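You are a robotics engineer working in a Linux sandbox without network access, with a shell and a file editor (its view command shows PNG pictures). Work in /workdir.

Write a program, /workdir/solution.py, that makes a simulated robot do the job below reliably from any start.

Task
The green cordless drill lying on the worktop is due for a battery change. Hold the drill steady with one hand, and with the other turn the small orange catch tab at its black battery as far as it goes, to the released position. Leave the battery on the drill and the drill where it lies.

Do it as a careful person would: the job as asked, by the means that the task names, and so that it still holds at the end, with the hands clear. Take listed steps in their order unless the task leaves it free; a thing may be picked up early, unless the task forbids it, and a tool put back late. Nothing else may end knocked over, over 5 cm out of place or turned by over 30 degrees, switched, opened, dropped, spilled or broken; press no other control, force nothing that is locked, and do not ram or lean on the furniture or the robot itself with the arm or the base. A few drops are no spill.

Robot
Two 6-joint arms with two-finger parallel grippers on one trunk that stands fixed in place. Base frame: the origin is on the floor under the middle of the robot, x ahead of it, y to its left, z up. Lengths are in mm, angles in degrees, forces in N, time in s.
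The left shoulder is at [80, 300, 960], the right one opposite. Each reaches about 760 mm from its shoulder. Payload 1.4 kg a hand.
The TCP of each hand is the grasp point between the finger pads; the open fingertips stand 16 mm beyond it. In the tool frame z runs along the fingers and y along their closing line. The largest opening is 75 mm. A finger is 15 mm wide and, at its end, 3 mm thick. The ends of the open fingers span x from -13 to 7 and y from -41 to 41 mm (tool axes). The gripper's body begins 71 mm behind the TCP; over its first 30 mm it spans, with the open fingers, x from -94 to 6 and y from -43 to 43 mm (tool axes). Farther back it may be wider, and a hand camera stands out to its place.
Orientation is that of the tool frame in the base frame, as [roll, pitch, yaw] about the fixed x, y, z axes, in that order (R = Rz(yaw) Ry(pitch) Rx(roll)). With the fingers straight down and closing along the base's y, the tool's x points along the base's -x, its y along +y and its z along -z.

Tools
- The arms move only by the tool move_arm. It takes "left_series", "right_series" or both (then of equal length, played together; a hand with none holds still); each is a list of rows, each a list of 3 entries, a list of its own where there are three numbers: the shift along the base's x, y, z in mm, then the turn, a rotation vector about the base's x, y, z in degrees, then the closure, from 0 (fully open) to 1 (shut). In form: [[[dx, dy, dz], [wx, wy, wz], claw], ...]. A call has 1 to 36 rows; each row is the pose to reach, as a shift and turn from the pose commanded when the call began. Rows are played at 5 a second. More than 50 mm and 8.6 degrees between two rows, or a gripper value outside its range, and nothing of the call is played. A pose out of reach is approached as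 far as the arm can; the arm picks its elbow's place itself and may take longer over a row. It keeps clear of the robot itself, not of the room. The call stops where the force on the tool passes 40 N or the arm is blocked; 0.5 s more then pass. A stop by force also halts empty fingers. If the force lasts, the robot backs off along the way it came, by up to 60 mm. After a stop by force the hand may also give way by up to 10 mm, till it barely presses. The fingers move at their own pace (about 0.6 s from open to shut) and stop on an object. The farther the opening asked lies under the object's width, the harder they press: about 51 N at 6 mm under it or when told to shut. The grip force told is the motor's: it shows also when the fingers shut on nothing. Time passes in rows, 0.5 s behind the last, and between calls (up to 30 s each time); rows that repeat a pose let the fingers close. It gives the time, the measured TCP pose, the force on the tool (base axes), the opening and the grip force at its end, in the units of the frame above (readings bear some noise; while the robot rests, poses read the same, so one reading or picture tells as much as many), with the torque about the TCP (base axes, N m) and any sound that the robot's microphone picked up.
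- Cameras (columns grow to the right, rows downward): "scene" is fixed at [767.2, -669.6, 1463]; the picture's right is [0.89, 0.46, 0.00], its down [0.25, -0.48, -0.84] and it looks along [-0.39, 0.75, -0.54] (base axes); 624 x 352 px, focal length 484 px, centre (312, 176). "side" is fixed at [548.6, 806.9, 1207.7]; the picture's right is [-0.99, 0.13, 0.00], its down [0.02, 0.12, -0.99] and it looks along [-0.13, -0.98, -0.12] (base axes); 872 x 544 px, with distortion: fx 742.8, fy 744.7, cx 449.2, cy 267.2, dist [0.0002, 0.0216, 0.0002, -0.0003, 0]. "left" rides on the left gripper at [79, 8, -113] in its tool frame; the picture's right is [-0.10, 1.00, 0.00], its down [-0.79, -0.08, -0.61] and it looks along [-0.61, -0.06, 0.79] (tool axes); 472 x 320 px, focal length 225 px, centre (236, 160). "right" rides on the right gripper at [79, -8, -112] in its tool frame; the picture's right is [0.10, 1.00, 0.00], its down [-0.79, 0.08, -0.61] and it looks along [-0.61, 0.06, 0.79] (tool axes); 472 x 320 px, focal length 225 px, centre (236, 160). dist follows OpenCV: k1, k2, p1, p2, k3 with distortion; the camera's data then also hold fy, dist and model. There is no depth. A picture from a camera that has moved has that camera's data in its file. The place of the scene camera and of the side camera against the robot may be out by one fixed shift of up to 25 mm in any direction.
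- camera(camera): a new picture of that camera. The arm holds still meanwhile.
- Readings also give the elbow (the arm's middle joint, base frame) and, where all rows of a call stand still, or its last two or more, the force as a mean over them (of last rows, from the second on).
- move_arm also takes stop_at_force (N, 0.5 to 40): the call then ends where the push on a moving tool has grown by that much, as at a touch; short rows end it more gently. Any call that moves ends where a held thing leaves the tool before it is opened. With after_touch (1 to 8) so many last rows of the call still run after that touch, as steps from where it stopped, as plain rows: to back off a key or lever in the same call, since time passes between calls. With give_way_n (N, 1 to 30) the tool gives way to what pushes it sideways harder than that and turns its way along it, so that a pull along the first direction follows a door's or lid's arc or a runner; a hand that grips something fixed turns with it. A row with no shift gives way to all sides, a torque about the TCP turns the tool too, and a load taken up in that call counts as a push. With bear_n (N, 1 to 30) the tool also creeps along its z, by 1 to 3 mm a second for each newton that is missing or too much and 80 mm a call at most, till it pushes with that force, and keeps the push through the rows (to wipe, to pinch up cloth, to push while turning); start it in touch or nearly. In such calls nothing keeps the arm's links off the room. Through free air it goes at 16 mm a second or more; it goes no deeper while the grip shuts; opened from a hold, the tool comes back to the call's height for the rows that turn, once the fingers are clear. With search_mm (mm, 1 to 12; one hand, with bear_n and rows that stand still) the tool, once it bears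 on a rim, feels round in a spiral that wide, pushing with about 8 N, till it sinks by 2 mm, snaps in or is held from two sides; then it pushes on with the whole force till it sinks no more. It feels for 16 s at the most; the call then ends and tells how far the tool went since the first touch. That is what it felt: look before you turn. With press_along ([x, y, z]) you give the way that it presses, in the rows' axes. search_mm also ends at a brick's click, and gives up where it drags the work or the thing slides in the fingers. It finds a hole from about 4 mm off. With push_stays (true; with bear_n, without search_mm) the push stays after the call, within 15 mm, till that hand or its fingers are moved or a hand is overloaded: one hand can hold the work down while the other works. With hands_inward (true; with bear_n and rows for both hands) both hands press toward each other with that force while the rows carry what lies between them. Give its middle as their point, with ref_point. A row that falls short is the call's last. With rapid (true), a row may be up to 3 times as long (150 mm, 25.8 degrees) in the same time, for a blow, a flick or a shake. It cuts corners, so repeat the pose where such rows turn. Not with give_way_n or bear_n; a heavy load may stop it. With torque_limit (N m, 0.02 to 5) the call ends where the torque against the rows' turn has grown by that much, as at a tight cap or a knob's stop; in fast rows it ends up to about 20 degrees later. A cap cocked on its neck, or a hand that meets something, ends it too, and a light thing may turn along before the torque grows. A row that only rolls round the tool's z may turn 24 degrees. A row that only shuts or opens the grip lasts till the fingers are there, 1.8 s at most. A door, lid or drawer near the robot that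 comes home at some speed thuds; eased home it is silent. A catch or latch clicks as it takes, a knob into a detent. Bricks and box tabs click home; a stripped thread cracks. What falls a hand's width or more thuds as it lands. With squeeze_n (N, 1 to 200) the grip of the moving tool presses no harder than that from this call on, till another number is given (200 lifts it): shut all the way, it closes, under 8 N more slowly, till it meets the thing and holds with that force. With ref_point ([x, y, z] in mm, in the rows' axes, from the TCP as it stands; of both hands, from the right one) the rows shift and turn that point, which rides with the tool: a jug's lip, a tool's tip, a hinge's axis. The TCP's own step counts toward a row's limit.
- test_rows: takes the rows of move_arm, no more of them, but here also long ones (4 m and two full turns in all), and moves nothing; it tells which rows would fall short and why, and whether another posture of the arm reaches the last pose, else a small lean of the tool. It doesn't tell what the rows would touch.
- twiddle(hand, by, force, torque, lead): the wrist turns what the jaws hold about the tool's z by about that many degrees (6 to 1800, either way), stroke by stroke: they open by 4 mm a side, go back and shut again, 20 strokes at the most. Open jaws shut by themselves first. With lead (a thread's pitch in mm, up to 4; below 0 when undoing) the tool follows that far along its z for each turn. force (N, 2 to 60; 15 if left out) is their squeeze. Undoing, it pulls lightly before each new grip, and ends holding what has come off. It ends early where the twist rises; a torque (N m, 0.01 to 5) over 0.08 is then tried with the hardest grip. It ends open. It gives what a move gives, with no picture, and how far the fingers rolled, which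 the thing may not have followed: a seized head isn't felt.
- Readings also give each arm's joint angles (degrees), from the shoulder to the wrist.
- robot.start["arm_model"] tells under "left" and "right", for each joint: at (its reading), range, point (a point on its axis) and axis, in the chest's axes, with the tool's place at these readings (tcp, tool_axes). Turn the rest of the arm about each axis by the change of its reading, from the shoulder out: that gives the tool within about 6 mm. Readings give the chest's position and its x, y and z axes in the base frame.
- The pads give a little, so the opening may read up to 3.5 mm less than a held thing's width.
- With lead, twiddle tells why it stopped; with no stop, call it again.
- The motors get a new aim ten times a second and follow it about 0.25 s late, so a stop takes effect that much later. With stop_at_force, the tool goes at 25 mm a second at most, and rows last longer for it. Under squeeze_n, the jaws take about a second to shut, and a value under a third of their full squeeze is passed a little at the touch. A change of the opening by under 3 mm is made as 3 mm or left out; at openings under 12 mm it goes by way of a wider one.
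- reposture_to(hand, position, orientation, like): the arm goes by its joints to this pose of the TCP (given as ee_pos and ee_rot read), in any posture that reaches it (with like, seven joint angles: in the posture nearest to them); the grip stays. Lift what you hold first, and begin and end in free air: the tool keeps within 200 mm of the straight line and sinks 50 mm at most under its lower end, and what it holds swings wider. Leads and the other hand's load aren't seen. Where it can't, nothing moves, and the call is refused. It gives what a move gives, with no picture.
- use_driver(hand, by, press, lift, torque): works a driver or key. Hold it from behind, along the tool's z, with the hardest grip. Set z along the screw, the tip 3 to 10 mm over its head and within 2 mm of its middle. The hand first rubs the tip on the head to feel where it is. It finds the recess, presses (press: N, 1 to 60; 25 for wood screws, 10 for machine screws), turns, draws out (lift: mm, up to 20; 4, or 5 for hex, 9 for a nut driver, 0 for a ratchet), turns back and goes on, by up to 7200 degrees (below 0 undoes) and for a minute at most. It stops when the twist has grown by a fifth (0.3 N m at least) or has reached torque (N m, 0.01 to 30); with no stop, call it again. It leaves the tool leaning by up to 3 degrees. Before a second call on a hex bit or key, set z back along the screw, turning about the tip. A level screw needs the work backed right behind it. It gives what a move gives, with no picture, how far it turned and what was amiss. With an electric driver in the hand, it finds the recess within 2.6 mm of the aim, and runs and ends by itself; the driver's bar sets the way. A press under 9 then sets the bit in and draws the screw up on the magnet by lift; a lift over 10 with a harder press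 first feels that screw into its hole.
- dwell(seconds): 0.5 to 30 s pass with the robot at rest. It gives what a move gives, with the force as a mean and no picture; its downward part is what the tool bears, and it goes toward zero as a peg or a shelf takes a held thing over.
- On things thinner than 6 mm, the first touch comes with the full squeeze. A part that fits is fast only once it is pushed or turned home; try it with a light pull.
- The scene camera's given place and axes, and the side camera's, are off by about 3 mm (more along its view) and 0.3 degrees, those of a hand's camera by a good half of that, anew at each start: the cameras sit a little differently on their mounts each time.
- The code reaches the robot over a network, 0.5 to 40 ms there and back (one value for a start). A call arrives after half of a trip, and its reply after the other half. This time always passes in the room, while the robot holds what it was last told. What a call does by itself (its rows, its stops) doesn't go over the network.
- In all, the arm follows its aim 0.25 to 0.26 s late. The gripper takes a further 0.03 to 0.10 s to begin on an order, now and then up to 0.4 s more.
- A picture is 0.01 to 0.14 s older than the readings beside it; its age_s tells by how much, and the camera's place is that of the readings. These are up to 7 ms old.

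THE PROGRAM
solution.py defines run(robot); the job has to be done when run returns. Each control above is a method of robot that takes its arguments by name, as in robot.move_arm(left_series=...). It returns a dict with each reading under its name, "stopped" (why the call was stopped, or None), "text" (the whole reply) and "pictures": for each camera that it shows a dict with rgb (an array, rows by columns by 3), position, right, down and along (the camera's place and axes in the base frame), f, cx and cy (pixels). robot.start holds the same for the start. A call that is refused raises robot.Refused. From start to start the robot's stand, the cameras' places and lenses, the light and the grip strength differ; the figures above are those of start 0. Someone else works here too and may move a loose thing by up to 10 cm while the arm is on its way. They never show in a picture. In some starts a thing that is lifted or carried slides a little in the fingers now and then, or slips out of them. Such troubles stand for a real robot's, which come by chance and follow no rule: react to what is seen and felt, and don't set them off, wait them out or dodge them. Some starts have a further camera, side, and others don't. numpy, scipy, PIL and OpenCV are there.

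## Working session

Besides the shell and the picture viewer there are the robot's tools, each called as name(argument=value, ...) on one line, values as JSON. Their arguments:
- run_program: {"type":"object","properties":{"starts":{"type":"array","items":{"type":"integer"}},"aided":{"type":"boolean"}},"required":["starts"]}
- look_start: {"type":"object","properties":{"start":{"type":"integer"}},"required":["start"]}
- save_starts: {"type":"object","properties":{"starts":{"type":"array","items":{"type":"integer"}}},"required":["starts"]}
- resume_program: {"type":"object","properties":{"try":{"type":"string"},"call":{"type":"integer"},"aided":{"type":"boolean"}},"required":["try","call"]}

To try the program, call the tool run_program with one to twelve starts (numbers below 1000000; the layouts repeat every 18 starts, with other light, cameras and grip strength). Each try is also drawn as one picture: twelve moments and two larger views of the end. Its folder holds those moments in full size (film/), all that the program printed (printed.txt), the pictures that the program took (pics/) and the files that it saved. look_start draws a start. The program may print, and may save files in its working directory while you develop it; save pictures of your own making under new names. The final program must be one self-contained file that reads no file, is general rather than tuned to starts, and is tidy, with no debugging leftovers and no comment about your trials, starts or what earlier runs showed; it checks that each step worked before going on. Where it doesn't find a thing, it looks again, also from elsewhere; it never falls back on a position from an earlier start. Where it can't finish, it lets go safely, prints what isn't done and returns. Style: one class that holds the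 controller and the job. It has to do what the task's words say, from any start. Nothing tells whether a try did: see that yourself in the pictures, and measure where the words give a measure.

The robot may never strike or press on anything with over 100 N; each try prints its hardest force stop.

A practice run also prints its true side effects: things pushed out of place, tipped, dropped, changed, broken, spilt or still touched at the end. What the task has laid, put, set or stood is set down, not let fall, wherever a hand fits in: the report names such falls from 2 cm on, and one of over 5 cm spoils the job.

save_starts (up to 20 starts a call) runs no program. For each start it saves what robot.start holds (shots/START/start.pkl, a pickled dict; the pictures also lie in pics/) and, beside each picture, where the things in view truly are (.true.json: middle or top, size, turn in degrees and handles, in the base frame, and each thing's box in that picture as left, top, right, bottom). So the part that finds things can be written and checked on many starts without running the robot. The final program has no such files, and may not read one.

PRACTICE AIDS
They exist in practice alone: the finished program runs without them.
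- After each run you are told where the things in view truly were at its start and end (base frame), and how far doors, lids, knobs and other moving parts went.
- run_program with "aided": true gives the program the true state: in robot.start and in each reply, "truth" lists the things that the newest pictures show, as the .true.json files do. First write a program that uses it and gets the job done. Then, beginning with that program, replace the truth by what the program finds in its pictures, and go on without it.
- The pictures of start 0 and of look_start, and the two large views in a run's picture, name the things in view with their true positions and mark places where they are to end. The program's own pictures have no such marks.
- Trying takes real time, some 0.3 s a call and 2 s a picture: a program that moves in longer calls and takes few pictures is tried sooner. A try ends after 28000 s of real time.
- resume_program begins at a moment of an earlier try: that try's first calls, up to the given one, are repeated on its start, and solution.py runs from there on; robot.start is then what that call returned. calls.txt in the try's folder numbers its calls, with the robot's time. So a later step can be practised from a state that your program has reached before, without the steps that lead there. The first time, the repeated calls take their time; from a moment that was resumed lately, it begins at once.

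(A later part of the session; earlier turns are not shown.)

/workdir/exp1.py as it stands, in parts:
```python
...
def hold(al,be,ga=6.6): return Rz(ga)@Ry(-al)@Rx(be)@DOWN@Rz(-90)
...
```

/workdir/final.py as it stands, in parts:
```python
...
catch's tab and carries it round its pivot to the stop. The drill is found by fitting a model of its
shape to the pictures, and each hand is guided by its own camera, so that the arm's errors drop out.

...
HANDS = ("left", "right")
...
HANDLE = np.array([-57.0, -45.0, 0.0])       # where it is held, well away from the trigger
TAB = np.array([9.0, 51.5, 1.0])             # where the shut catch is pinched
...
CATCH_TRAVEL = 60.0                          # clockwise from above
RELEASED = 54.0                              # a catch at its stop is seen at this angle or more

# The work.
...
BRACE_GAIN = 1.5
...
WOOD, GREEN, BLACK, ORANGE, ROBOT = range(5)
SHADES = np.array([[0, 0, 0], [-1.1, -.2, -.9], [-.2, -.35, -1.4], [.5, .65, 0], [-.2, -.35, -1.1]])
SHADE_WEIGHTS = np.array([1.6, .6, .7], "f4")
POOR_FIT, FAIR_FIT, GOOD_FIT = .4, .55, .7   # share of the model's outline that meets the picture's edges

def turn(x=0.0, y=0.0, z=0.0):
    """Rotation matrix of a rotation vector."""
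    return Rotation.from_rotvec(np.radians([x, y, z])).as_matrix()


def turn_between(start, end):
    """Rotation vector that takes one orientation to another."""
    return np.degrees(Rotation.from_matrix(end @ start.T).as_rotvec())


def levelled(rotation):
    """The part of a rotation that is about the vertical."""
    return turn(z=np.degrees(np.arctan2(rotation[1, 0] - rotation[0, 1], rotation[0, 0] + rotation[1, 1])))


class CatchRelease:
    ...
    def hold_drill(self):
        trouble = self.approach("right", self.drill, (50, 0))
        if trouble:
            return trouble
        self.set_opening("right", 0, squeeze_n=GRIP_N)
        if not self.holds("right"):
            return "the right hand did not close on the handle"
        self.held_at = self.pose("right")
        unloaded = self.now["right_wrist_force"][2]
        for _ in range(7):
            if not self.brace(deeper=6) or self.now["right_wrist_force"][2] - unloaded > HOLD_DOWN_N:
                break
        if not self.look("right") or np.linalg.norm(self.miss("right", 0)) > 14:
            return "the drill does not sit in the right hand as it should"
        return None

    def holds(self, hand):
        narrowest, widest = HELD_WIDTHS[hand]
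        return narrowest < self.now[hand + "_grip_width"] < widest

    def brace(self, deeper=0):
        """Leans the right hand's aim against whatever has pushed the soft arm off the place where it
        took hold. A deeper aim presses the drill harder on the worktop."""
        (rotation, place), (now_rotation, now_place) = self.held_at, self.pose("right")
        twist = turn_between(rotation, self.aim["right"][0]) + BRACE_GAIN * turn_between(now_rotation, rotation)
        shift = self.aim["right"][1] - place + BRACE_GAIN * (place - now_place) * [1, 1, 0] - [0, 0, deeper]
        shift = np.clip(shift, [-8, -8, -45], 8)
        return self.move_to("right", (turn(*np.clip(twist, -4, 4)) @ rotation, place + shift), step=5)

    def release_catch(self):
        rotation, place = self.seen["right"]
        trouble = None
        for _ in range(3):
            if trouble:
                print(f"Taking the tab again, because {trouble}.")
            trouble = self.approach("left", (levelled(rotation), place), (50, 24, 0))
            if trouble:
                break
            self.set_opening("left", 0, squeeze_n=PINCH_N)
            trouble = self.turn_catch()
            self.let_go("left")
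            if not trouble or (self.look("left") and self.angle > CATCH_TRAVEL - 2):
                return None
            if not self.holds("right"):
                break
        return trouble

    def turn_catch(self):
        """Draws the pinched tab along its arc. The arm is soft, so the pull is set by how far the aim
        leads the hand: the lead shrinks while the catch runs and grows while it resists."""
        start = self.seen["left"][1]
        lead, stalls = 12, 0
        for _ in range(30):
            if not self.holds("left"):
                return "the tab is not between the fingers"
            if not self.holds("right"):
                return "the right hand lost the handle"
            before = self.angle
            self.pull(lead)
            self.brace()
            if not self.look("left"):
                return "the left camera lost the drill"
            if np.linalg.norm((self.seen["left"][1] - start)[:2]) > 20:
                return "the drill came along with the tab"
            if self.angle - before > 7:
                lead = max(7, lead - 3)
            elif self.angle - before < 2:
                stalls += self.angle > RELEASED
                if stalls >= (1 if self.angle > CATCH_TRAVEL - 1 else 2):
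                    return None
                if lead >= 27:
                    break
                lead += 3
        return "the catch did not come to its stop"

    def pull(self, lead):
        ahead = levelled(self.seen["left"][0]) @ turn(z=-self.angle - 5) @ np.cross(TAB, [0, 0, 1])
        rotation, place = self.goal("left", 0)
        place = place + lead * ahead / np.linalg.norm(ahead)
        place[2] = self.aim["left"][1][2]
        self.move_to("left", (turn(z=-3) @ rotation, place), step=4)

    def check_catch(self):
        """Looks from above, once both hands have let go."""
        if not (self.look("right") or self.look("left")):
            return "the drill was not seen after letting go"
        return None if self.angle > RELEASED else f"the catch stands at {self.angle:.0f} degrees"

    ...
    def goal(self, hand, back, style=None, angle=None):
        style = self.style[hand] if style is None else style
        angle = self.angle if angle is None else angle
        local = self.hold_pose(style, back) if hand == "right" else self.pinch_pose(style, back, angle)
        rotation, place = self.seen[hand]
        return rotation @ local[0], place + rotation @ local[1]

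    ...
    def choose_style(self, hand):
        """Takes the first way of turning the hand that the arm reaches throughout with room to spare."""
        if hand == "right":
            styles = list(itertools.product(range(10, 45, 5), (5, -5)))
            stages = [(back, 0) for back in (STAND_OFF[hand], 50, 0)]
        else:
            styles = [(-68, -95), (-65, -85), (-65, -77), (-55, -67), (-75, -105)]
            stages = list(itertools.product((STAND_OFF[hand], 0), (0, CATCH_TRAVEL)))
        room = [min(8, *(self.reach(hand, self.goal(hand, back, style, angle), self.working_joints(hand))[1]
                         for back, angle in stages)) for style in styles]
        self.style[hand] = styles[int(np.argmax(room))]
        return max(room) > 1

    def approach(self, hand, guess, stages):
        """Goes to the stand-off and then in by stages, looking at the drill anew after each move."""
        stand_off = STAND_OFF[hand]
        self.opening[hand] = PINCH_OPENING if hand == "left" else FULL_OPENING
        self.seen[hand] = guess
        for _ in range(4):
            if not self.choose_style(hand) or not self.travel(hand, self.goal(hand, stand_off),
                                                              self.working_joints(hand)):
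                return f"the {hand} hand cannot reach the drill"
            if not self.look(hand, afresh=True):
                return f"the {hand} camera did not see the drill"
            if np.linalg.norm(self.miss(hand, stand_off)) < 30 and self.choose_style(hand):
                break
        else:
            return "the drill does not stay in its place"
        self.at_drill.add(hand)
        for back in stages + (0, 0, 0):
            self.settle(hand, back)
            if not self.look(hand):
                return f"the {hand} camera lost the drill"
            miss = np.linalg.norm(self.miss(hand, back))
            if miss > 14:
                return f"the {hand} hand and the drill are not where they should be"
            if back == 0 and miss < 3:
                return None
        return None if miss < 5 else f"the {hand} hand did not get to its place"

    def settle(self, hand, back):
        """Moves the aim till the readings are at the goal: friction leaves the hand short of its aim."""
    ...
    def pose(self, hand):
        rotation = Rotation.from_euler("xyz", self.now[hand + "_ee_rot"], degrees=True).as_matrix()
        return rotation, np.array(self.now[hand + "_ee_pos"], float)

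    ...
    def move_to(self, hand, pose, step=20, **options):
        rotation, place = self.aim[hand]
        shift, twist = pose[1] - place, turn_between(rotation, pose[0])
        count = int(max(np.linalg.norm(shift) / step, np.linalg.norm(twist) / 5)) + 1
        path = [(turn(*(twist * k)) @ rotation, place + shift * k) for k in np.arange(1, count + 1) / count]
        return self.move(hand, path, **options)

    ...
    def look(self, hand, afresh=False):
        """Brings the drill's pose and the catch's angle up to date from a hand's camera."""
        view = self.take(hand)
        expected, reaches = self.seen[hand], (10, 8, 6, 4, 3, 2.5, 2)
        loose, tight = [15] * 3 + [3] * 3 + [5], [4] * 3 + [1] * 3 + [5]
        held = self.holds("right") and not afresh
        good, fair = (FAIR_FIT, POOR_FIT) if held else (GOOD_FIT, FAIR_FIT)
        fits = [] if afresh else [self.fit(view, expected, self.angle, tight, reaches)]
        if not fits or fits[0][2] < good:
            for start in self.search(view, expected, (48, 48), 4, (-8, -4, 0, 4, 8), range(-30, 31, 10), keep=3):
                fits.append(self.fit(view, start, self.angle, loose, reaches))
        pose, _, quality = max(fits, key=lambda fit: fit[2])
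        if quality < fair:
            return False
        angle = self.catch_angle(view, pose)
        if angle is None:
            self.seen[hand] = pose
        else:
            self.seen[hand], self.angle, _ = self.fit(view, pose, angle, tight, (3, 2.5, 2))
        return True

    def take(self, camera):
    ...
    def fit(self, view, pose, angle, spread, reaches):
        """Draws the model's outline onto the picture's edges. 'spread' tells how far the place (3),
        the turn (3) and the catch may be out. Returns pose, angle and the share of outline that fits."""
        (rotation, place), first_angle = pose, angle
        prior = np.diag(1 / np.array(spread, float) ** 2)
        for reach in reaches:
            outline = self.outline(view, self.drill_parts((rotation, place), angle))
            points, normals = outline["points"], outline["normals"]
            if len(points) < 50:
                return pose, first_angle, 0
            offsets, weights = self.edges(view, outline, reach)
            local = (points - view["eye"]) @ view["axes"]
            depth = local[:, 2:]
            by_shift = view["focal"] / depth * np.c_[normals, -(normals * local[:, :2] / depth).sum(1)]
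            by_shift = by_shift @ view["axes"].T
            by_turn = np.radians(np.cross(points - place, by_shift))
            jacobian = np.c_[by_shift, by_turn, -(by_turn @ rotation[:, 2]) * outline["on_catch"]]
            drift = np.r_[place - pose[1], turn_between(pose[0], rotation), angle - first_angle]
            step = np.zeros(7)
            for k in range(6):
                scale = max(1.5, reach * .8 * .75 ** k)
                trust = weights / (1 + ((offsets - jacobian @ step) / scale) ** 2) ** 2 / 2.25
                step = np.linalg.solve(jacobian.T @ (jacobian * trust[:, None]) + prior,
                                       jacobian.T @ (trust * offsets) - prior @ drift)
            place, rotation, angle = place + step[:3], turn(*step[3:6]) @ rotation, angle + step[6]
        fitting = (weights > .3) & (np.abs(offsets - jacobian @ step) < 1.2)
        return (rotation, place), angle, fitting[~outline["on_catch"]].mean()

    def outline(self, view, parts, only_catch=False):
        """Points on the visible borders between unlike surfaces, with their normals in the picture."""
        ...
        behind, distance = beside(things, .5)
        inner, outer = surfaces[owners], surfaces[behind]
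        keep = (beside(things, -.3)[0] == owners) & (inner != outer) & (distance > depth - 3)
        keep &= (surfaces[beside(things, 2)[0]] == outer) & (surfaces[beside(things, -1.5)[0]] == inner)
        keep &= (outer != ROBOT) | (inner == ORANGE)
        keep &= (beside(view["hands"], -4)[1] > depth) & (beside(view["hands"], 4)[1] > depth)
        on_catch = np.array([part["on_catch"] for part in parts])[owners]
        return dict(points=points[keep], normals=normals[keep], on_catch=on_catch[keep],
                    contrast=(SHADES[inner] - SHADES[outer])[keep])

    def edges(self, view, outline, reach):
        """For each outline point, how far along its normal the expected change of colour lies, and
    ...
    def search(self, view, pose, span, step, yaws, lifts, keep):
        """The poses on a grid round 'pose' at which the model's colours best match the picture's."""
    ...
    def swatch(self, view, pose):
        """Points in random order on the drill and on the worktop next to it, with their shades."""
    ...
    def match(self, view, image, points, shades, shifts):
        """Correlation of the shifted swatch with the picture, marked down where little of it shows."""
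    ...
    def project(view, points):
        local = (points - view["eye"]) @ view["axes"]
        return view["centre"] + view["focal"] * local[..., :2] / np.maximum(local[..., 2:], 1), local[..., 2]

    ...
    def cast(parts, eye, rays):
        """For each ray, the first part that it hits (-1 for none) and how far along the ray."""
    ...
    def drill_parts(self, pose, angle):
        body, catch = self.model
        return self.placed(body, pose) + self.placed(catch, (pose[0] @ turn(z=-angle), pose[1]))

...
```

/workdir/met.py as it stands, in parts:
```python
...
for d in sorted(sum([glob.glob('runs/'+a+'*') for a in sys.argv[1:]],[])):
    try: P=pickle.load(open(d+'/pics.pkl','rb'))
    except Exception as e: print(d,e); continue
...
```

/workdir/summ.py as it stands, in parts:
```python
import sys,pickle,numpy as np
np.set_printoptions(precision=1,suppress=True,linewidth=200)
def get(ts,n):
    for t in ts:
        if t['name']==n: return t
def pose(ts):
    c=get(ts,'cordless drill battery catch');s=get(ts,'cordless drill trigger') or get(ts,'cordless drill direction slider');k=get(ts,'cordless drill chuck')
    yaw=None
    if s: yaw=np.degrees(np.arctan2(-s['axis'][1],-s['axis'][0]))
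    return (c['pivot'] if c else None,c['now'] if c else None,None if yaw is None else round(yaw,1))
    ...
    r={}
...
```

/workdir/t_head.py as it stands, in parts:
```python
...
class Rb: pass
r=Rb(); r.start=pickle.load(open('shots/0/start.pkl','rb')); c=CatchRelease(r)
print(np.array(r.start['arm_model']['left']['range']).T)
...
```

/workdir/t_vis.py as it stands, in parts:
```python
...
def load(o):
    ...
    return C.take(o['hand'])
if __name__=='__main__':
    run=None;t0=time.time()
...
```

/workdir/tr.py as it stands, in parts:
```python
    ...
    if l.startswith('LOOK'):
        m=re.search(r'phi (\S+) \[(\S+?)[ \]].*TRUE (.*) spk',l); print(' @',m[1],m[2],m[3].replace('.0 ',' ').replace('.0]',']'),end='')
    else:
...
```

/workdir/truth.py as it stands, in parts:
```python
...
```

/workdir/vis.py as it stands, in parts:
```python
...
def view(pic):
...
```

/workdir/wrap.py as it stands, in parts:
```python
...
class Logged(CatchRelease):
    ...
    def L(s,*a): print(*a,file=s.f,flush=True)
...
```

View /workdir/runs/011_start13/film.png

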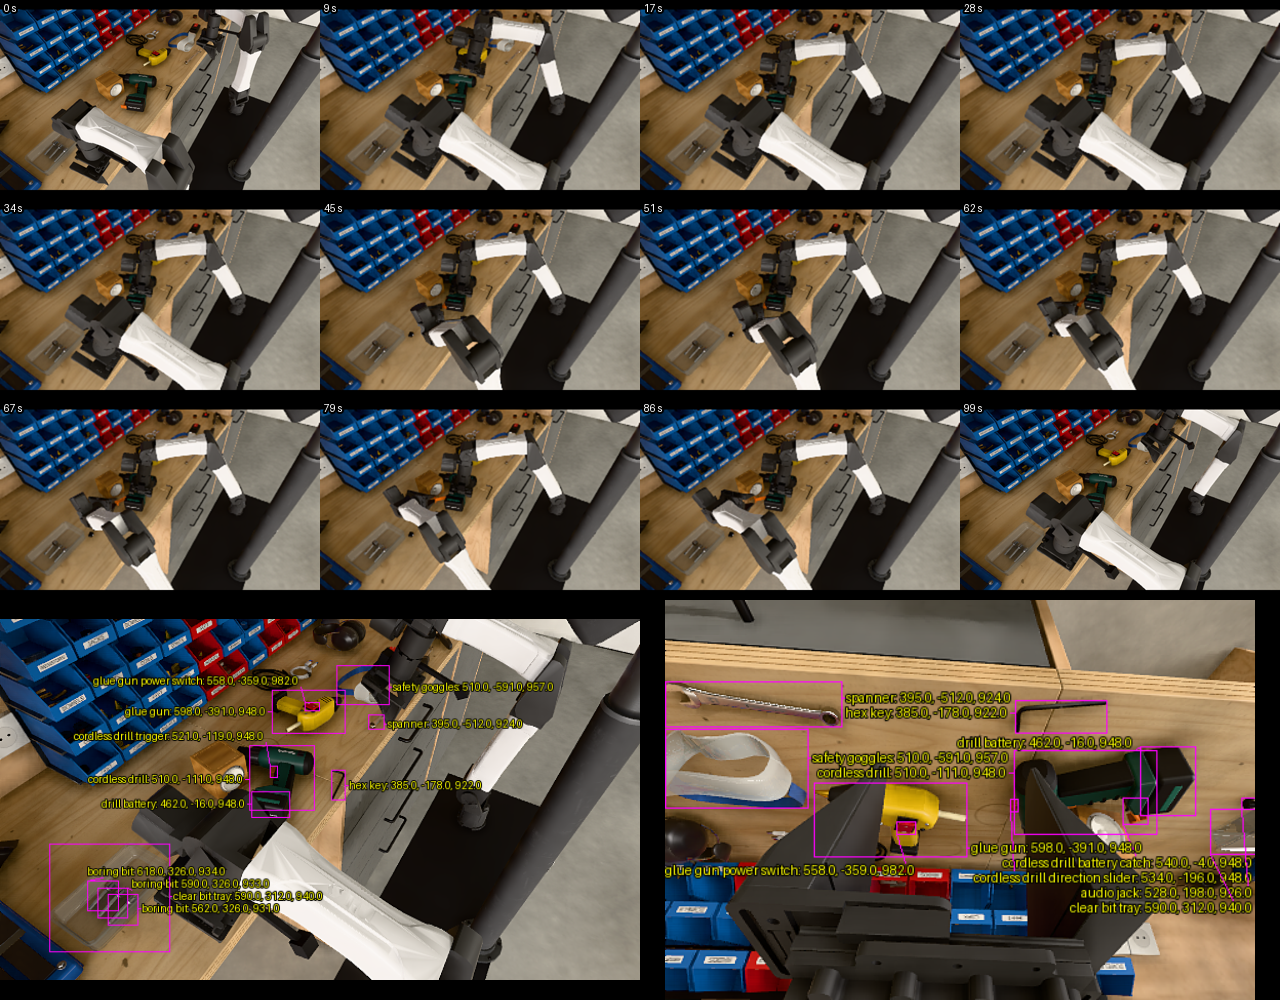

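```bash
cd /workdir && cat > t_class.py <<'E'
import pickle,glob,numpy as np,collections,sys
from final import *
from scipy.spatial.transform import Rotation
class Rb: pass
r=Rb(); r.start=pickle.load(open('shots/0/start.pkl','rb')); c=CatchRelease(r)
def mkview(p):
    r.camera=lambda camera:{'pictures':{camera:p['pic']}}
    for h,(w,R,t) in p['hs'].items():
        c.now[h+'_grip_width']=w; c.now[h+'_ee_pos']=t; c.now[h+'_ee_rot']=Rotation.from_matrix(R).as_euler('xyz',degrees=True)
    return c.take(p['hand'])
N='WOOD GREEN BLACK ORANGE ROBOT'.split()
def classes(view,pose,ang):
    o=c.outline(view,c.drill_parts(pose,ang)); off,w=c.edges(view,o,2)
    names=[]
    for ct in o['contrast']:
        i,j=min(((i,j) for i in range(5) for j in range(5)),key=lambda a:np.abs(SHADES[a[0]]-SHADES[a[1]]-ct).sum())
        names.append(N[i][:2]+N[j][:2])
    return np.array(names),off,w,o
if __name__=='__main__':
  for hand in('right','left'):
    S=collections.defaultdict(list)
    for d in sorted(glob.glob('runs/01[01]*')):
        for p in pickle.load(open(d+'/pics.pkl','rb')):
            if p['hand']!=hand: continue
            v=mkview(p); n,off,w,o=classes(v,(p['R'],p['t']),p['phi'])
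            for k in set(n):
                m=(n==k)&~o['on_catch']
                if m.sum()>5: S[k].append((m.sum(),((w>.3)&(abs(off)<1.2))[m].mean(),(w>.3)[m].mean(),((w>.3)&(abs(off)<2))[m].mean()))
    for k,a in S.items():
        a=np.array(a); print(hand,k,len(a),'n %.0f'%a[:,0].mean(),'fit mean %.2f min %.2f'%(a[:,1].mean(),a[:,1].min()),'clear %.2f min %.2f'%(a[:,2].mean(),a[:,2].min()),'within2 %.2f min %.2f'%(a[:,3].mean(),a[:,3].min()))
E
python3 t_class.py; cat t_false.py | head -40
```

```text
right BLGR 58 n 13 fit mean 0.27 min 0.00 clear 0.35 min 0.00 within2 0.29 min 0.00
right GRBL 62 n 54 fit mean 0.65 min 0.27 clear 0.71 min 0.36 within2 0.71 min 0.36
right BLWO 62 n 89 fit mean 0.93 min 0.79 clear 0.98 min 0.81 within2 0.98 min 0.81
right ORWO 62 n 28 fit mean 0.68 min 0.41 clear 0.82 min 0.46 within2 0.76 min 0.43
right GROR 61 n 14 fit mean 0.85 min 0.06 clear 0.92 min 0.06 within2 0.89 min 0.06
right GRWO 62 n 62 fit mean 0.42 min 0.19 clear 0.52 min 0.28 within2 0.49 min 0.21
right BLOR 9 n 7 fit mean 0.81 min 0.57 clear 0.88 min 0.71 within2 0.88 min 0.71
left BLGR 184 n 24 fit mean 0.68 min 0.00 clear 0.72 min 0.00 within2 0.71 min 0.00
left GRBL 182 n 32 fit mean 0.94 min 0.05 clear 0.95 min 0.09 within2 0.95 min 0.05
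left BLWO 184 n 77 fit mean 0.79 min 0.43 clear 0.81 min 0.54 within2 0.81 min 0.52
left GRWO 123 n 16 fit mean 0.56 min 0.00 clear 0.63 min 0.00 within2 0.63 min 0.00
left BLOR 135 n 10 fit mean 0.85 min 0.00 clear 0.88 min 0.00 within2 0.88 min 0.00
left ORGR 2 n 12 fit mean 0.66 min 0.44 clear 0.66 min 0.44 within2 0.66 min 0.44
left GROR 1 n 6 fit mean 0.67 min 0.67 clear 0.67 min 0.67 within2 0.67 min 0.67
from t_vis import *
rng=np.random.default_rng(int(sys.argv[1])); res={}
orig=C.fit; Q=[]
def fit(*a):
    r=orig(*a); Q.append(r); return r
C.fit=fit; t0=time.time()
for o in D:
    if o['n'] not in(0,1,2,3,5,7): continue
    load(o); h=o['hand']
    for far in(0,1):
        a=rng.uniform(0,6.3); d=rng.uniform(30,100) if far else rng.uniform(0,35 if o['n']<2 else 12)
        ang=3 if o['n']<2 else .7
        C.seen[h]=turn(z=rng.normal()*(8 if far else 0))@turn(*rng.normal(size=3)*ang)@o['R'],o['t']+[d*np.cos(a),d*np.sin(a),rng.normal()*(10 if o['n']<2 else 2)]; C.angle=0; Q.clear()
        ok=C.look(h,afresh=o['n']<2); P=np.array([-57,-45,0] if h=='right' else [9,53,0])
        err=lambda p:np.linalg.norm(p[0]@P+p[1]-o['R']@P-o['t'])
        fq=max([q for p,_,q in Q if err(p)>6],default=0)
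        res.setdefault((o['n'],far),[]).append('%s%d/%d'%('' if ok else 'lost',err(C.seen[h]),fq*100))
for k in res: print(k,' '.join(res[k]))
print(time.time()-t0)
```

```bash
cd /workdir && cat > t_show.py <<'E'
from t_class import *
ims=[]
for a in sys.argv[1:]:
    d,i=a.split(':'); p=pickle.load(open('runs/'+d+'/pics.pkl','rb'))[int(i)]
    v=mkview(p); n,off,w,o=classes(v,(p['R'],p['t']),p['phi']); px=c.project(v,o['points'])[0]
    S=2; im=cv2.resize(np.asarray(p['pic']['rgb'])[...,::-1],None,fx=S,fy=S,interpolation=cv2.INTER_CUBIC)
    for q,f,ww in zip(px,off,w):
        cv2.circle(im,tuple(((q+.5)*S).astype(int).tolist()),1,(0,255,0) if ww>.3 and abs(f)<1.2 else (0,255,255) if ww>.3 else (0,0,255),-1)
    ims.append(im[:480,150:850])
cv2.imwrite('m.png',np.vstack([np.hstack(ims[k:k+2]) for k in range(0,len(ims),2)]))
E
python3 t_show.py 011_start10:2 011_start16:3 011_start13:1 011_start12:3
```

```text
(no output)
```

View /workdir/m.png

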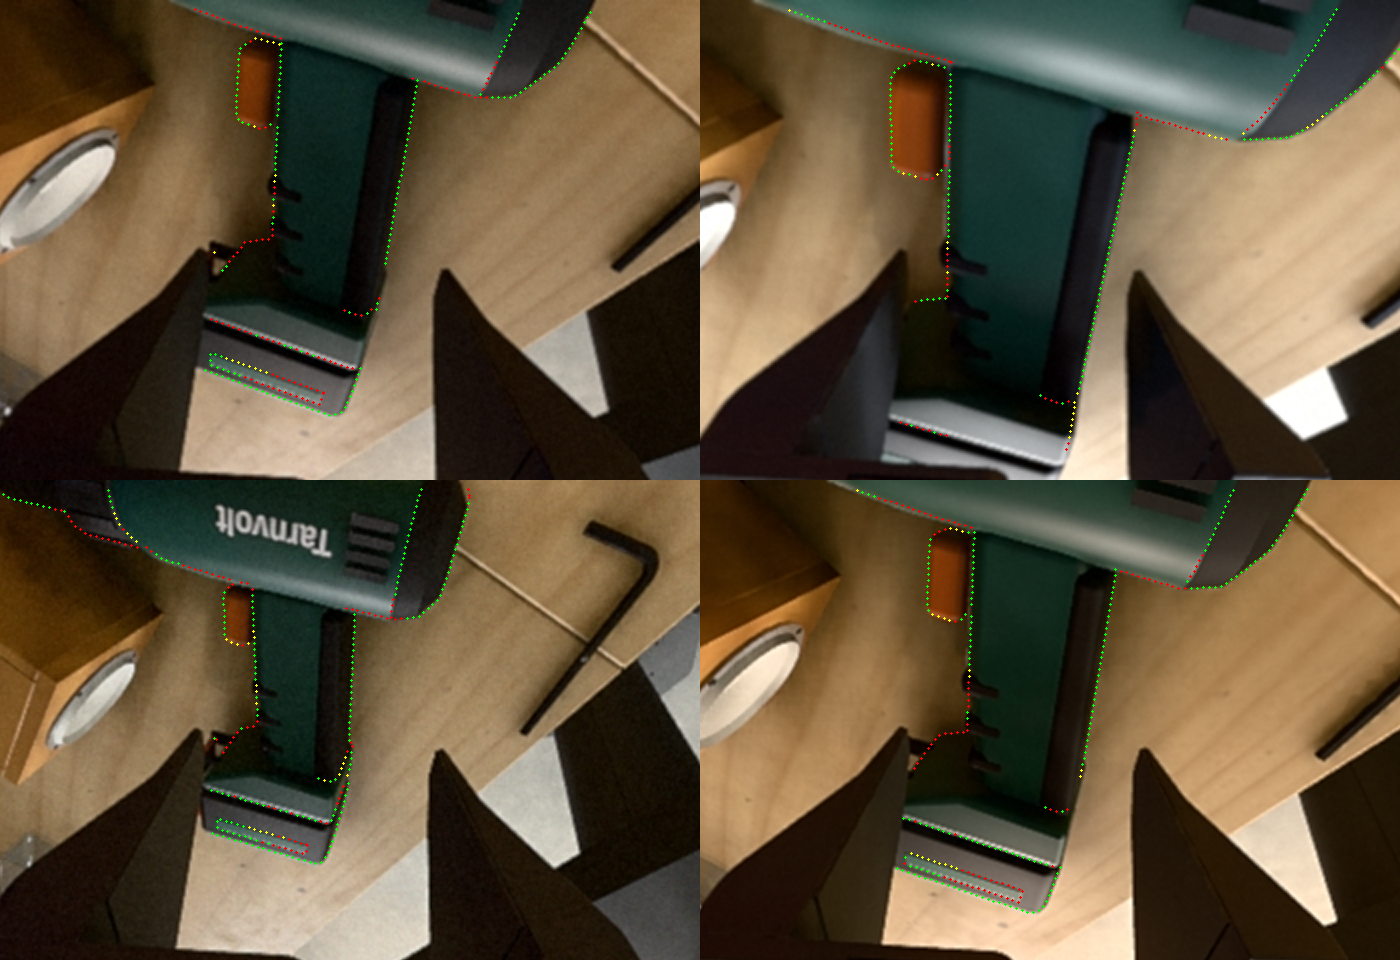

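```bash
cd /workdir && cat > t_meas.py <<'E'
from t_class import *
import final
rng=np.random.default_rng(1)
def raw(view,pose,ang):
    n,off,w,o=classes(view,pose,ang); b=~o['on_catch']
    if b.sum()<30: return [0]*5
    sil=np.array([k[2:]=='WO' for k in n])&b; ok=abs(off)<1.3
    height,width=view['rgb'].shape[:2]
    grid = np.stack(np.meshgrid(np.arange(0, width, 4), np.arange(0, height, 4)), -1)
    rays = np.c_[(grid.reshape(-1, 2) + 1.5 - view["centre"]) / view["focal"], np.ones(grid.size // 2)]
    hidden = c.cast(view["hands"], view["eye"], rays @ view["axes"].T)[0] >= 0
    hidden = cv2.dilate(hidden.reshape(grid.shape[:2]).astype("u1"), np.ones((3, 3)))
    free = 1 - hidden.repeat(4, 0).repeat(4, 1)[:height, :width, None]
    image = np.pad(np.dstack([view["shades"] * SHADE_WEIGHTS * free, free]), ((1, 1), (1, 1), (0, 0)))
    m=c.match(view,image,*c.swatch(view,pose),np.zeros((1,3)))[0]
    return [((w>.3)&ok)[b].mean(),((w>0)&ok)[b].mean(),((w>.3)&ok)[sil].mean(),((w>0)&ok)[sil].mean(),m]
out=[]
for d in sorted(glob.glob('runs/01[01]*'))[int(sys.argv[1])::2]:
    P=pickle.load(open(d+'/pics.pkl','rb')); nl=0
    for i,p in enumerate(P):
        h=p['hand']
        if h not in HANDS: continue
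        nl+=h=='left'
        if h=='left' and nl>3: continue
        v=mkview(p); T=(p['R'],p['t']); c.angle=p['phi']; K=HANDLE if h=='right' else TAB
        out.append((h,1,raw(v,T,p['phi']),0))
        for k in range(2):
            a=rng.uniform(0,6.3); dd=rng.uniform(55,110); E=(turn(z=rng.normal()*8)@T[0],T[1]+[dd*np.cos(a),dd*np.sin(a),0])
            fits=[c.fit(v,E,c.angle,[4]*3+[1]*3+[5],(10,8,6,4,3,2.5,2))]+[c.fit(v,s,c.angle,[15]*3+[3]*3+[5],(10,8,6,4,3,2.5,2)) for s in c.search(v,E,(48,48),4,(-8,-4,0,4,8),range(-30,31,10),keep=3)]
            for f in fits:
                e=np.linalg.norm(f[0][0]@K+f[0][1]-T[0]@K-T[1])
                if e>10 and f[2]>0: out.append((h,0,raw(v,f[0],f[1]),e))
pickle.dump(out,open('meas%s.pkl'%sys.argv[1],'wb'))
E
(OMP_NUM_THREADS=1 python3 t_meas.py 0 & OMP_NUM_THREADS=1 python3 t_meas.py 1; wait) 2>&1 | grep -v -i "warn\|ret = \|return \["; python3 - <<'E'
import pickle,numpy as np
np.set_printoptions(precision=2,suppress=True,linewidth=200)
O=pickle.load(open('/workdir/meas0.pkl','rb'))+pickle.load(open('/workdir/meas1.pkl','rb'))
for h in('right','left'):
    T=np.nan_to_num(np.array([o[2] for o in O if o[0]==h and o[1]])); F=np.nan_to_num(np.array([o[2] for o in O if o[0]==h and not o[1]]))
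    T=np.c_[T,T[:,1]*T[:,4]];F=np.c_[F,F[:,1]*F[:,4]]
    print(h,len(T),len(F)); print(' true min',T.min(0),'p10',np.percentile(T,10,0),'med',np.median(T,0)); print(' false max',F.max(0),'p99',np.percentile(F,99,0),'p90',np.percentile(F,90,0))
E
```

```text
  return (rotation, place), angle, fitting[~outline["on_catch"]].mean()
right 62 372
 true min [0.57 0.65 0.56 0.64 0.48 0.34] p10 [0.62 0.73 0.65 0.73 0.51 0.37] med [0.73 0.8  0.74 0.8  0.58 0.46]
 false max [0.55 0.58 0.64 0.73 0.66 0.38] p99 [0.5  0.53 0.62 0.65 0.6  0.3 ] p90 [0.35 0.39 0.49 0.52 0.47 0.19]
left 30 136
 true min [0.77 0.8  0.69 0.74 0.53 0.48] p10 [0.82 0.84 0.78 0.8  0.55 0.5 ] med [0.9  0.91 0.88 0.88 0.66 0.59]
 false max [0.65 0.69 0.73 0.73 0.54 0.31] p99 [0.63 0.65 0.61 0.62 0.53 0.29] p90 [0.5  0.54 0.55 0.57 0.5  0.24]
```

```bash
cd /workdir && sed -i "s/TRUE (.\*) spk',l)/TRUE (.*)',l)/" tr.py && python3 tr.py runs/011_start14 | sed -n 8,32p | cut -c1-190 | sed 's/ @ [-0-9.]* 0\.[0-9]*//g'
```

```text
  r  [-1 -3 37] [0 -2 1] F [2 1 14] w 50 24 
  r  [-2 -4 42] [0 -2 1] F [-2 -2 12] w 50 24  [510 22 948] -0 yaw 19.9 spk [620 9] [510 22 948] 0 yaw 19.9 spk [620 9] [510 22 948] 0 yaw 19.9 spk [620 9] @
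 release_catch l  [-2 1 -4] [0 0 0] F [-1 1 0] w 20 10 
 P  [-5 1 -4] [0 0 -0] F [-8 1 0] w 20 10   r  [0 -3 42] [1 -3 0 ] F [-1 -1 12] w 50 25  [512 22 948] 1.3 yaw 19.2 spk [620 9]
 P  [-9 -1 -5] [0 1 -1 ] F [-8 0 -0] w 20 11   r  [4 -2 42] [1 -4 -1] F [-9 -8 8] w 50 25  [515 21 948] 1.8 yaw 18.1 spk [620 9]
 P  [-14 -0 -5] [0 1 -2] F [-8 3 0] w 20 10   r  [8 -1 42] [2 -5 -2] F [5 4 15] w 50 26  [515 20 948] 4.7 yaw 17.5 spk [620 9]
 P  [-13 -0 -6 ] [0 1 -1] F [-13 4 -0] w 20 12   r  [10 -2 42] [3 -5 -3] F [-0 -1 11] w 50 25  [515 20 948] 8.7 yaw 17.5 spk [620 9]
 P  [-11 0 -5] [0 1 -1] F [-3 2 0] w 20 13   r  [10 -2 43] [3 -4 -4] F [0 -1 11] w 50 25  [515 20 948] 14.7 yaw 17.5 spk [620 9]
 P  [-8 2 -6] [0 0 -1 ] F [-12 4 -0] w 20 14   r  [10 -2 43] [3 -4 -4] F [-2 -3 10] w 50 25  [515 20 948] 22.6 yaw 17.5 spk [620 9]
 P  [-5 3 -6] [1 0 -0] F [-7 3 0] w 20 15   r  [10 -2 43] [3 -4 -4] F [-2 -4 11] w 50 26  [515 20 948] 29 yaw 17.5 spk [620 9]
 P  [-5 4 -6] [1 0 -0] F [-10 2 0] w 20 14   r  [10 -3 43] [4 -4 -4] F [-4 -5 10] w 50 25  [515 20 948] 34.5 yaw 17.5 spk [620 9]
 P  [-3 5 -6] [1 0 0] F [-7 4 -0] w 21 15   r  [10 -3 43] [4 -4 -4] F [-3 -4 10] w 50 25  [515 20 948] 40.3 yaw 17.5 spk [620 9]
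 P  [-2 5 -6] [1 0 0] F [0 2 0] w 21 15   r  [10 -3 43] [3 -4 -4] F [-5 -7 9] w 50 25  [515 20 948] 46 yaw 17.5 spk [620 9]
 P  [-0 6 -6] [1 -0 0] F [-7 2 0] w 21 16   r  [10 -3 43] [3 -4 -4] F [-3 -7 9] w 50 25  [515 20 948] 52.9 yaw 17.5 spk [620 9]
 P  [1 6 -6] [1 -0 1 ] F [-10 2 0] w 21 16   r  [10 -3 43] [3 -4 -4] F [-1 -3 10] w 50 25  [515 20 948] 59.8 yaw 18.1 spk [621 8]
 P  [0 9 -7 ] [1 0 1] F [-12 3 0] w 21 15   r  [10 -3 43] [3 -4 -4] F [-3 -5 10] w 50 25  [515 20 948] 60 yaw 18.1 spk [622 7]
 let_go l  [0 1 0] [0 -0 0 ] F [9 -0 2] w 21 15 
 let_go l  [0 1 -0] [0 -0 0] F [1 -0 -0] w 38 0 
 let_go l  [-0 -1 -11] [0 1 0] F [7 -0 -1] w 38 0 
 let_go l  [3 -1 -4] [0 0 0 ] F [7 0 1] w 38 0 
 let_go r  [1 -0 0] [0 -0 -0] F [2 -0 1] w 50 24 
 let_go r  [1 -0 0] [0 0 -0] F [2 1 1] w 75 0 
 let_go r  [0 -0 -4] [-0 0 -0] F [2 1 -0] w 75 0 
 let_go r  [1 1 -3] [0 0 -0 ] F [-2 -1 -2] w 75 0  [515 21 948] 60 yaw 18.1 spk [623 4]
```

```bash
cd /workdir && cp final.py final_v2.py && python3 - <<'E'
s=open('final.py').read()
def rep(a,b):
    global s
    assert s.count(a)==1,a
    s=s.replace(a,b)
rep("RELEASED = 54.0                              # a catch at its stop is seen at this angle or more\n",
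    "NEAR_STOP, RELEASED = 54.0, 58.0             # as seen along the fingers, and as seen from above\n")
rep("stalls += self.angle > RELEASED","stalls += self.angle > NEAR_STOP")
rep("self.angle > CATCH_TRAVEL - 2)","self.angle > RELEASED)")
rep("self.brace(deeper=6)","self.brace([0, 0, -6])")
a=s.index("    def brace("); b=s.index("    def release_catch")
s=s[:a]+'''    def brace(self, shift=(0, 0, 0), yaw=0):
        """Leans the right hand's aim further by this much, and against whatever has pushed the soft
        arm off the place where it took hold. The lean stays too small to drag the drill."""
        (rotation, place), aim, now = self.held_at, self.aim["right"], self.pose("right")
        twist = turn_between(rotation, aim[0]) + BRACE_GAIN * turn_between(now[0], rotation) + [0, 0, yaw]
        shift = aim[1] - place + BRACE_GAIN * (place - now[1]) * [1, 1, 0] + shift
        lean = turn(*np.clip(twist, -4, 4)) @ rotation, place + np.clip(shift, [-8, -8, -45], 8)
        return self.move_to("right", lean, step=5)

'''+s[b:]
rep("        lead, stalls = 12, 0\n","        lead, stalls = 12, 0\n        self.brace(-6 * self.ahead(), yaw=3)\n")
a=s.index("    def pull("); b=s.index("    def check_catch")
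s=s[:a]+'''    def ahead(self):
        """The way that the tab goes next."""
        way = levelled(self.seen["left"][0]) @ turn(z=-self.angle - 5) @ np.cross(TAB, [0, 0, 1])
        return way / np.linalg.norm(way)

    def pull(self, lead):
        rotation, place = self.goal("left", 0)
        place = place + lead * self.ahead()
        place[2] = self.aim["left"][1][2]
        self.move_to("left", (turn(z=-3) @ rotation, place), step=4)

'''+s[b:]
rep("[(-68, -95), (-65, -85), (-65, -77), (-55, -67), (-75, -105)]","[(-66, -88), (-65, -77), (-55, -67), (-75, -100)]")
rep('''            self.settle(hand, back)
            if not self.look(hand):
                return f"the {hand} camera lost the drill"
            miss = np.linalg.norm(self.miss(hand, back))
            if miss > 14:
''','''            self.settle(hand, back)
            expected = self.seen[hand]
            if not self.look(hand):
                return f"the {hand} camera lost the drill"
            miss = np.linalg.norm(self.miss(hand, back))
            if miss > 14:
                self.seen[hand] = expected   # so that the hand leaves by the way it came
''')
a=s.index("        if not fits or fits[0][2] < good:"); b=s.index("        pose, _, quality = max(fits, key=lambda fit: fit[2])\n        if quality < fair")
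s=s[:a]+'''        for span, step in ((48, 4), (126, 6)):
            if any(quality > good for _, _, quality in fits):
                break
            for start in self.search(view, expected, (span, span), step, range(-8, 9, 4), range(-30, 31, 10), keep=3):
                fits.append(self.fit(view, start, self.angle, loose, reaches))
'''+s[b:]
rep("fitting = (weights > .3) & (np.abs(offsets - jacobian @ step) < 1.2)","fitting = (weights > 0) & (np.abs(offsets - jacobian @ step) < 1.3)")
rep("            if len(points) < 50:\n","            if np.sum(~outline[\"on_catch\"]) < 40:\n")
rep(".4, .55, .7   # share",".45, .56, .72 # share")
open('final.py','w').write(s)
E
sed -n 1,30p t_survey.py; time python3 t_survey.py 2>&1 | tail -40 | cut -c1-150
```

```text
from t_vis import *
from truth import things,get
orig=C.fit; Q=[]
def fit(*a):
    r=orig(*a); Q.append(round(r[2],2)); return r
C.fit=fit
for i in range(18):
    s=pickle.load(open(f'shots/{i}/start.pkl','rb'));c=np.array(get(things(i),'cordless drill battery catch')['pivot']); C.now=dict(s); out=''
    for cam in('scene','side'):
        F.pic=s['pictures'][cam]; Q.clear(); t0=time.time(); ok=C.survey(cam)
        out+=' | %s %s %s %.0fs'%(cam,(C.drill[1]-c,turn_between(turn(z=20),C.drill[0])[2].round(1)) if ok else None,[float(q) for q in Q],time.time()-t0)
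    print(i,out.replace('array','').replace('np.float64',''))
0  | scene (([-6.5, -8.7,  4.4]), (0.0)) [0.79] 1s | side (([ -8.8, -12.9,  -0.3]), (-0.2)) [0.63, 0.19, 0.13, 0.63] 2s
1  | scene (([-1.9, 15.2,  0.1]), (0.0)) [0.89] 1s | side (([  0.4, -11.1,  -5.3]), (-0.3)) [0.66, 0.56, 0.26, 0.14] 2s
2  | scene (([  1.4, -13.6,   3. ]), (0.5)) [0.88] 1s | side None [0.12, 0.18, 0.14, 0.15] 2s
3  | scene (([-14.7,  -7.1,  10.5]), (-0.1)) [0.91] 1s | side (([-17.7,   4.5,  -0.2]), (-0.1)) [0.71, 0.71, 0.71, 0.17] 2s
4  | scene (([-4.9, 24.8,  1.6]), (0.0)) [0.91] 1s | side None [0.31, 0.19, 0.16, 0.17] 2s
5  | scene (([ 3.7, 11.2,  2.3]), (-0.1)) [0.92] 1s | side (([ 2.7, 13.8,  1. ]), (-0.2)) [0.34, 0.56, 0.14, 0.22] 2s
6  | scene (([ 7.6, 10.7,  4.2]), (0.3)) [0.92] 1s | side (([4.4, 7.5, 1.1]), (0.0)) [0.65, 0.12, 0.12, 0.13] 2s
7  | scene (([15.2,  8.7,  0.1]), (-0.1)) [0.92] 1s | side (([16.1,  9.7,  2.5]), (-0.2)) [0.8] 1s
8  | scene (([-7.4,  4.5,  7.4]), (0.1)) [0.96] 1s | side None [0.23, 0.15, 0.23, 0.2] 2s
9  | scene (([-10.9, -12.3,  -2.3]), (0.1)) [0.92] 1s | side (([-10.1, -16.8,   4.2]), (-0.1)) [0.74] 1s
10  | scene (([  1.3, -12.4,   0.6]), (0.0)) [0.88] 1s | side None [0.28, 0.13, 0.22, 0.15] 2s
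11  | scene (([10.3, -6.9,  7.1]), (-0.2)) [0.88] 1s | side None [0.33, 0.21, 0.15, 0.14] 2s
12  | scene (([10.2, 17.5, 12.9]), (-0.1)) [0.86] 1s | side (([13.1, 16.3,  1.7]), (0.1)) [0.72, 0.72, 0.72, 0.18] 2s
13  | scene (([  1. , -12.3,   3.6]), (0.2)) [0.93] 1s | side None [0.24, 0.16, 0.14, 0.22] 2s
14  | scene (([15.2, -5.8, -2.4]), (0.1)) [0.84] 1s | side None [0.15, 0.13, 0.14, 0.43] 2s
15  | scene (([15. ,  2.6,  6.4]), (0.1)) [0.95] 1s | side None [0.35, 0.17, 0.19, 0.14] 2s
16  | scene (([ 2.6, 18.6, -9. ]), (0.1)) [0.84] 1s | side (([-0.6, 17.7, -0.7]), (-0.3)) [0.68, 0.08, 0.12, 0.11] 2s
17  | scene (([-4.7, 16.2, -6.2]), (-0.3)) [0.9] 1s | side (([-2.3,  8. , -3.9]), (-0.3)) [0.61, 0.27, 0.2, 0.3] 2s
real	0m58.940s
user	0m57.573s
sys	0m1.596s
```

```bash
cd /workdir && cat > expB.py <<'E'
import sys,os,re,json
sys.path.insert(0,'/workdir')
import wrap,importlib; importlib.reload(wrap)
from wrap import *
import final
class X(Logged):
    def find_drill(s):
        r=super().find_drill()
        if 'off' in s.c: s.drill=turn(z=s.c.get('yaw',0))@s.drill[0],s.drill[1]+s.c.pop('off')
        return r
    def holds(s,h):
        if h=='left' and s.c.get('slip') and s.angle>s.c['slip'][0]: s.c['slip'].pop(0); return False
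        return super().holds(h)
    def settle(s,h,back):
        if h=='right' and back==50 and 'late' in s.c: s.seen[h]=s.seen[h][0],s.seen[h][1]+s.c.pop('late')
        return super().settle(h,back)
def run(robot):
    n=os.getcwd().split('start')[-1]
    c=json.load(open('/workdir/cfgs.json')).get(n,{})
    x=X(robot); x.c=c; x.L('CFG',c)
    if c.get('blind'): x.fixed_cameras=[]
    try: x.run()
    finally: pickle.dump(x.pics,open('pics.pkl','wb'))
E
cp expB.py solution.py; echo '{"17":{"blind":1},"18":{"off":[-60,80,0],"yaw":10},"19":{"slip":[25,45]},"20":{"late":[-50,-40,0]}}' > cfgs.json
```

```text
(no output)
```

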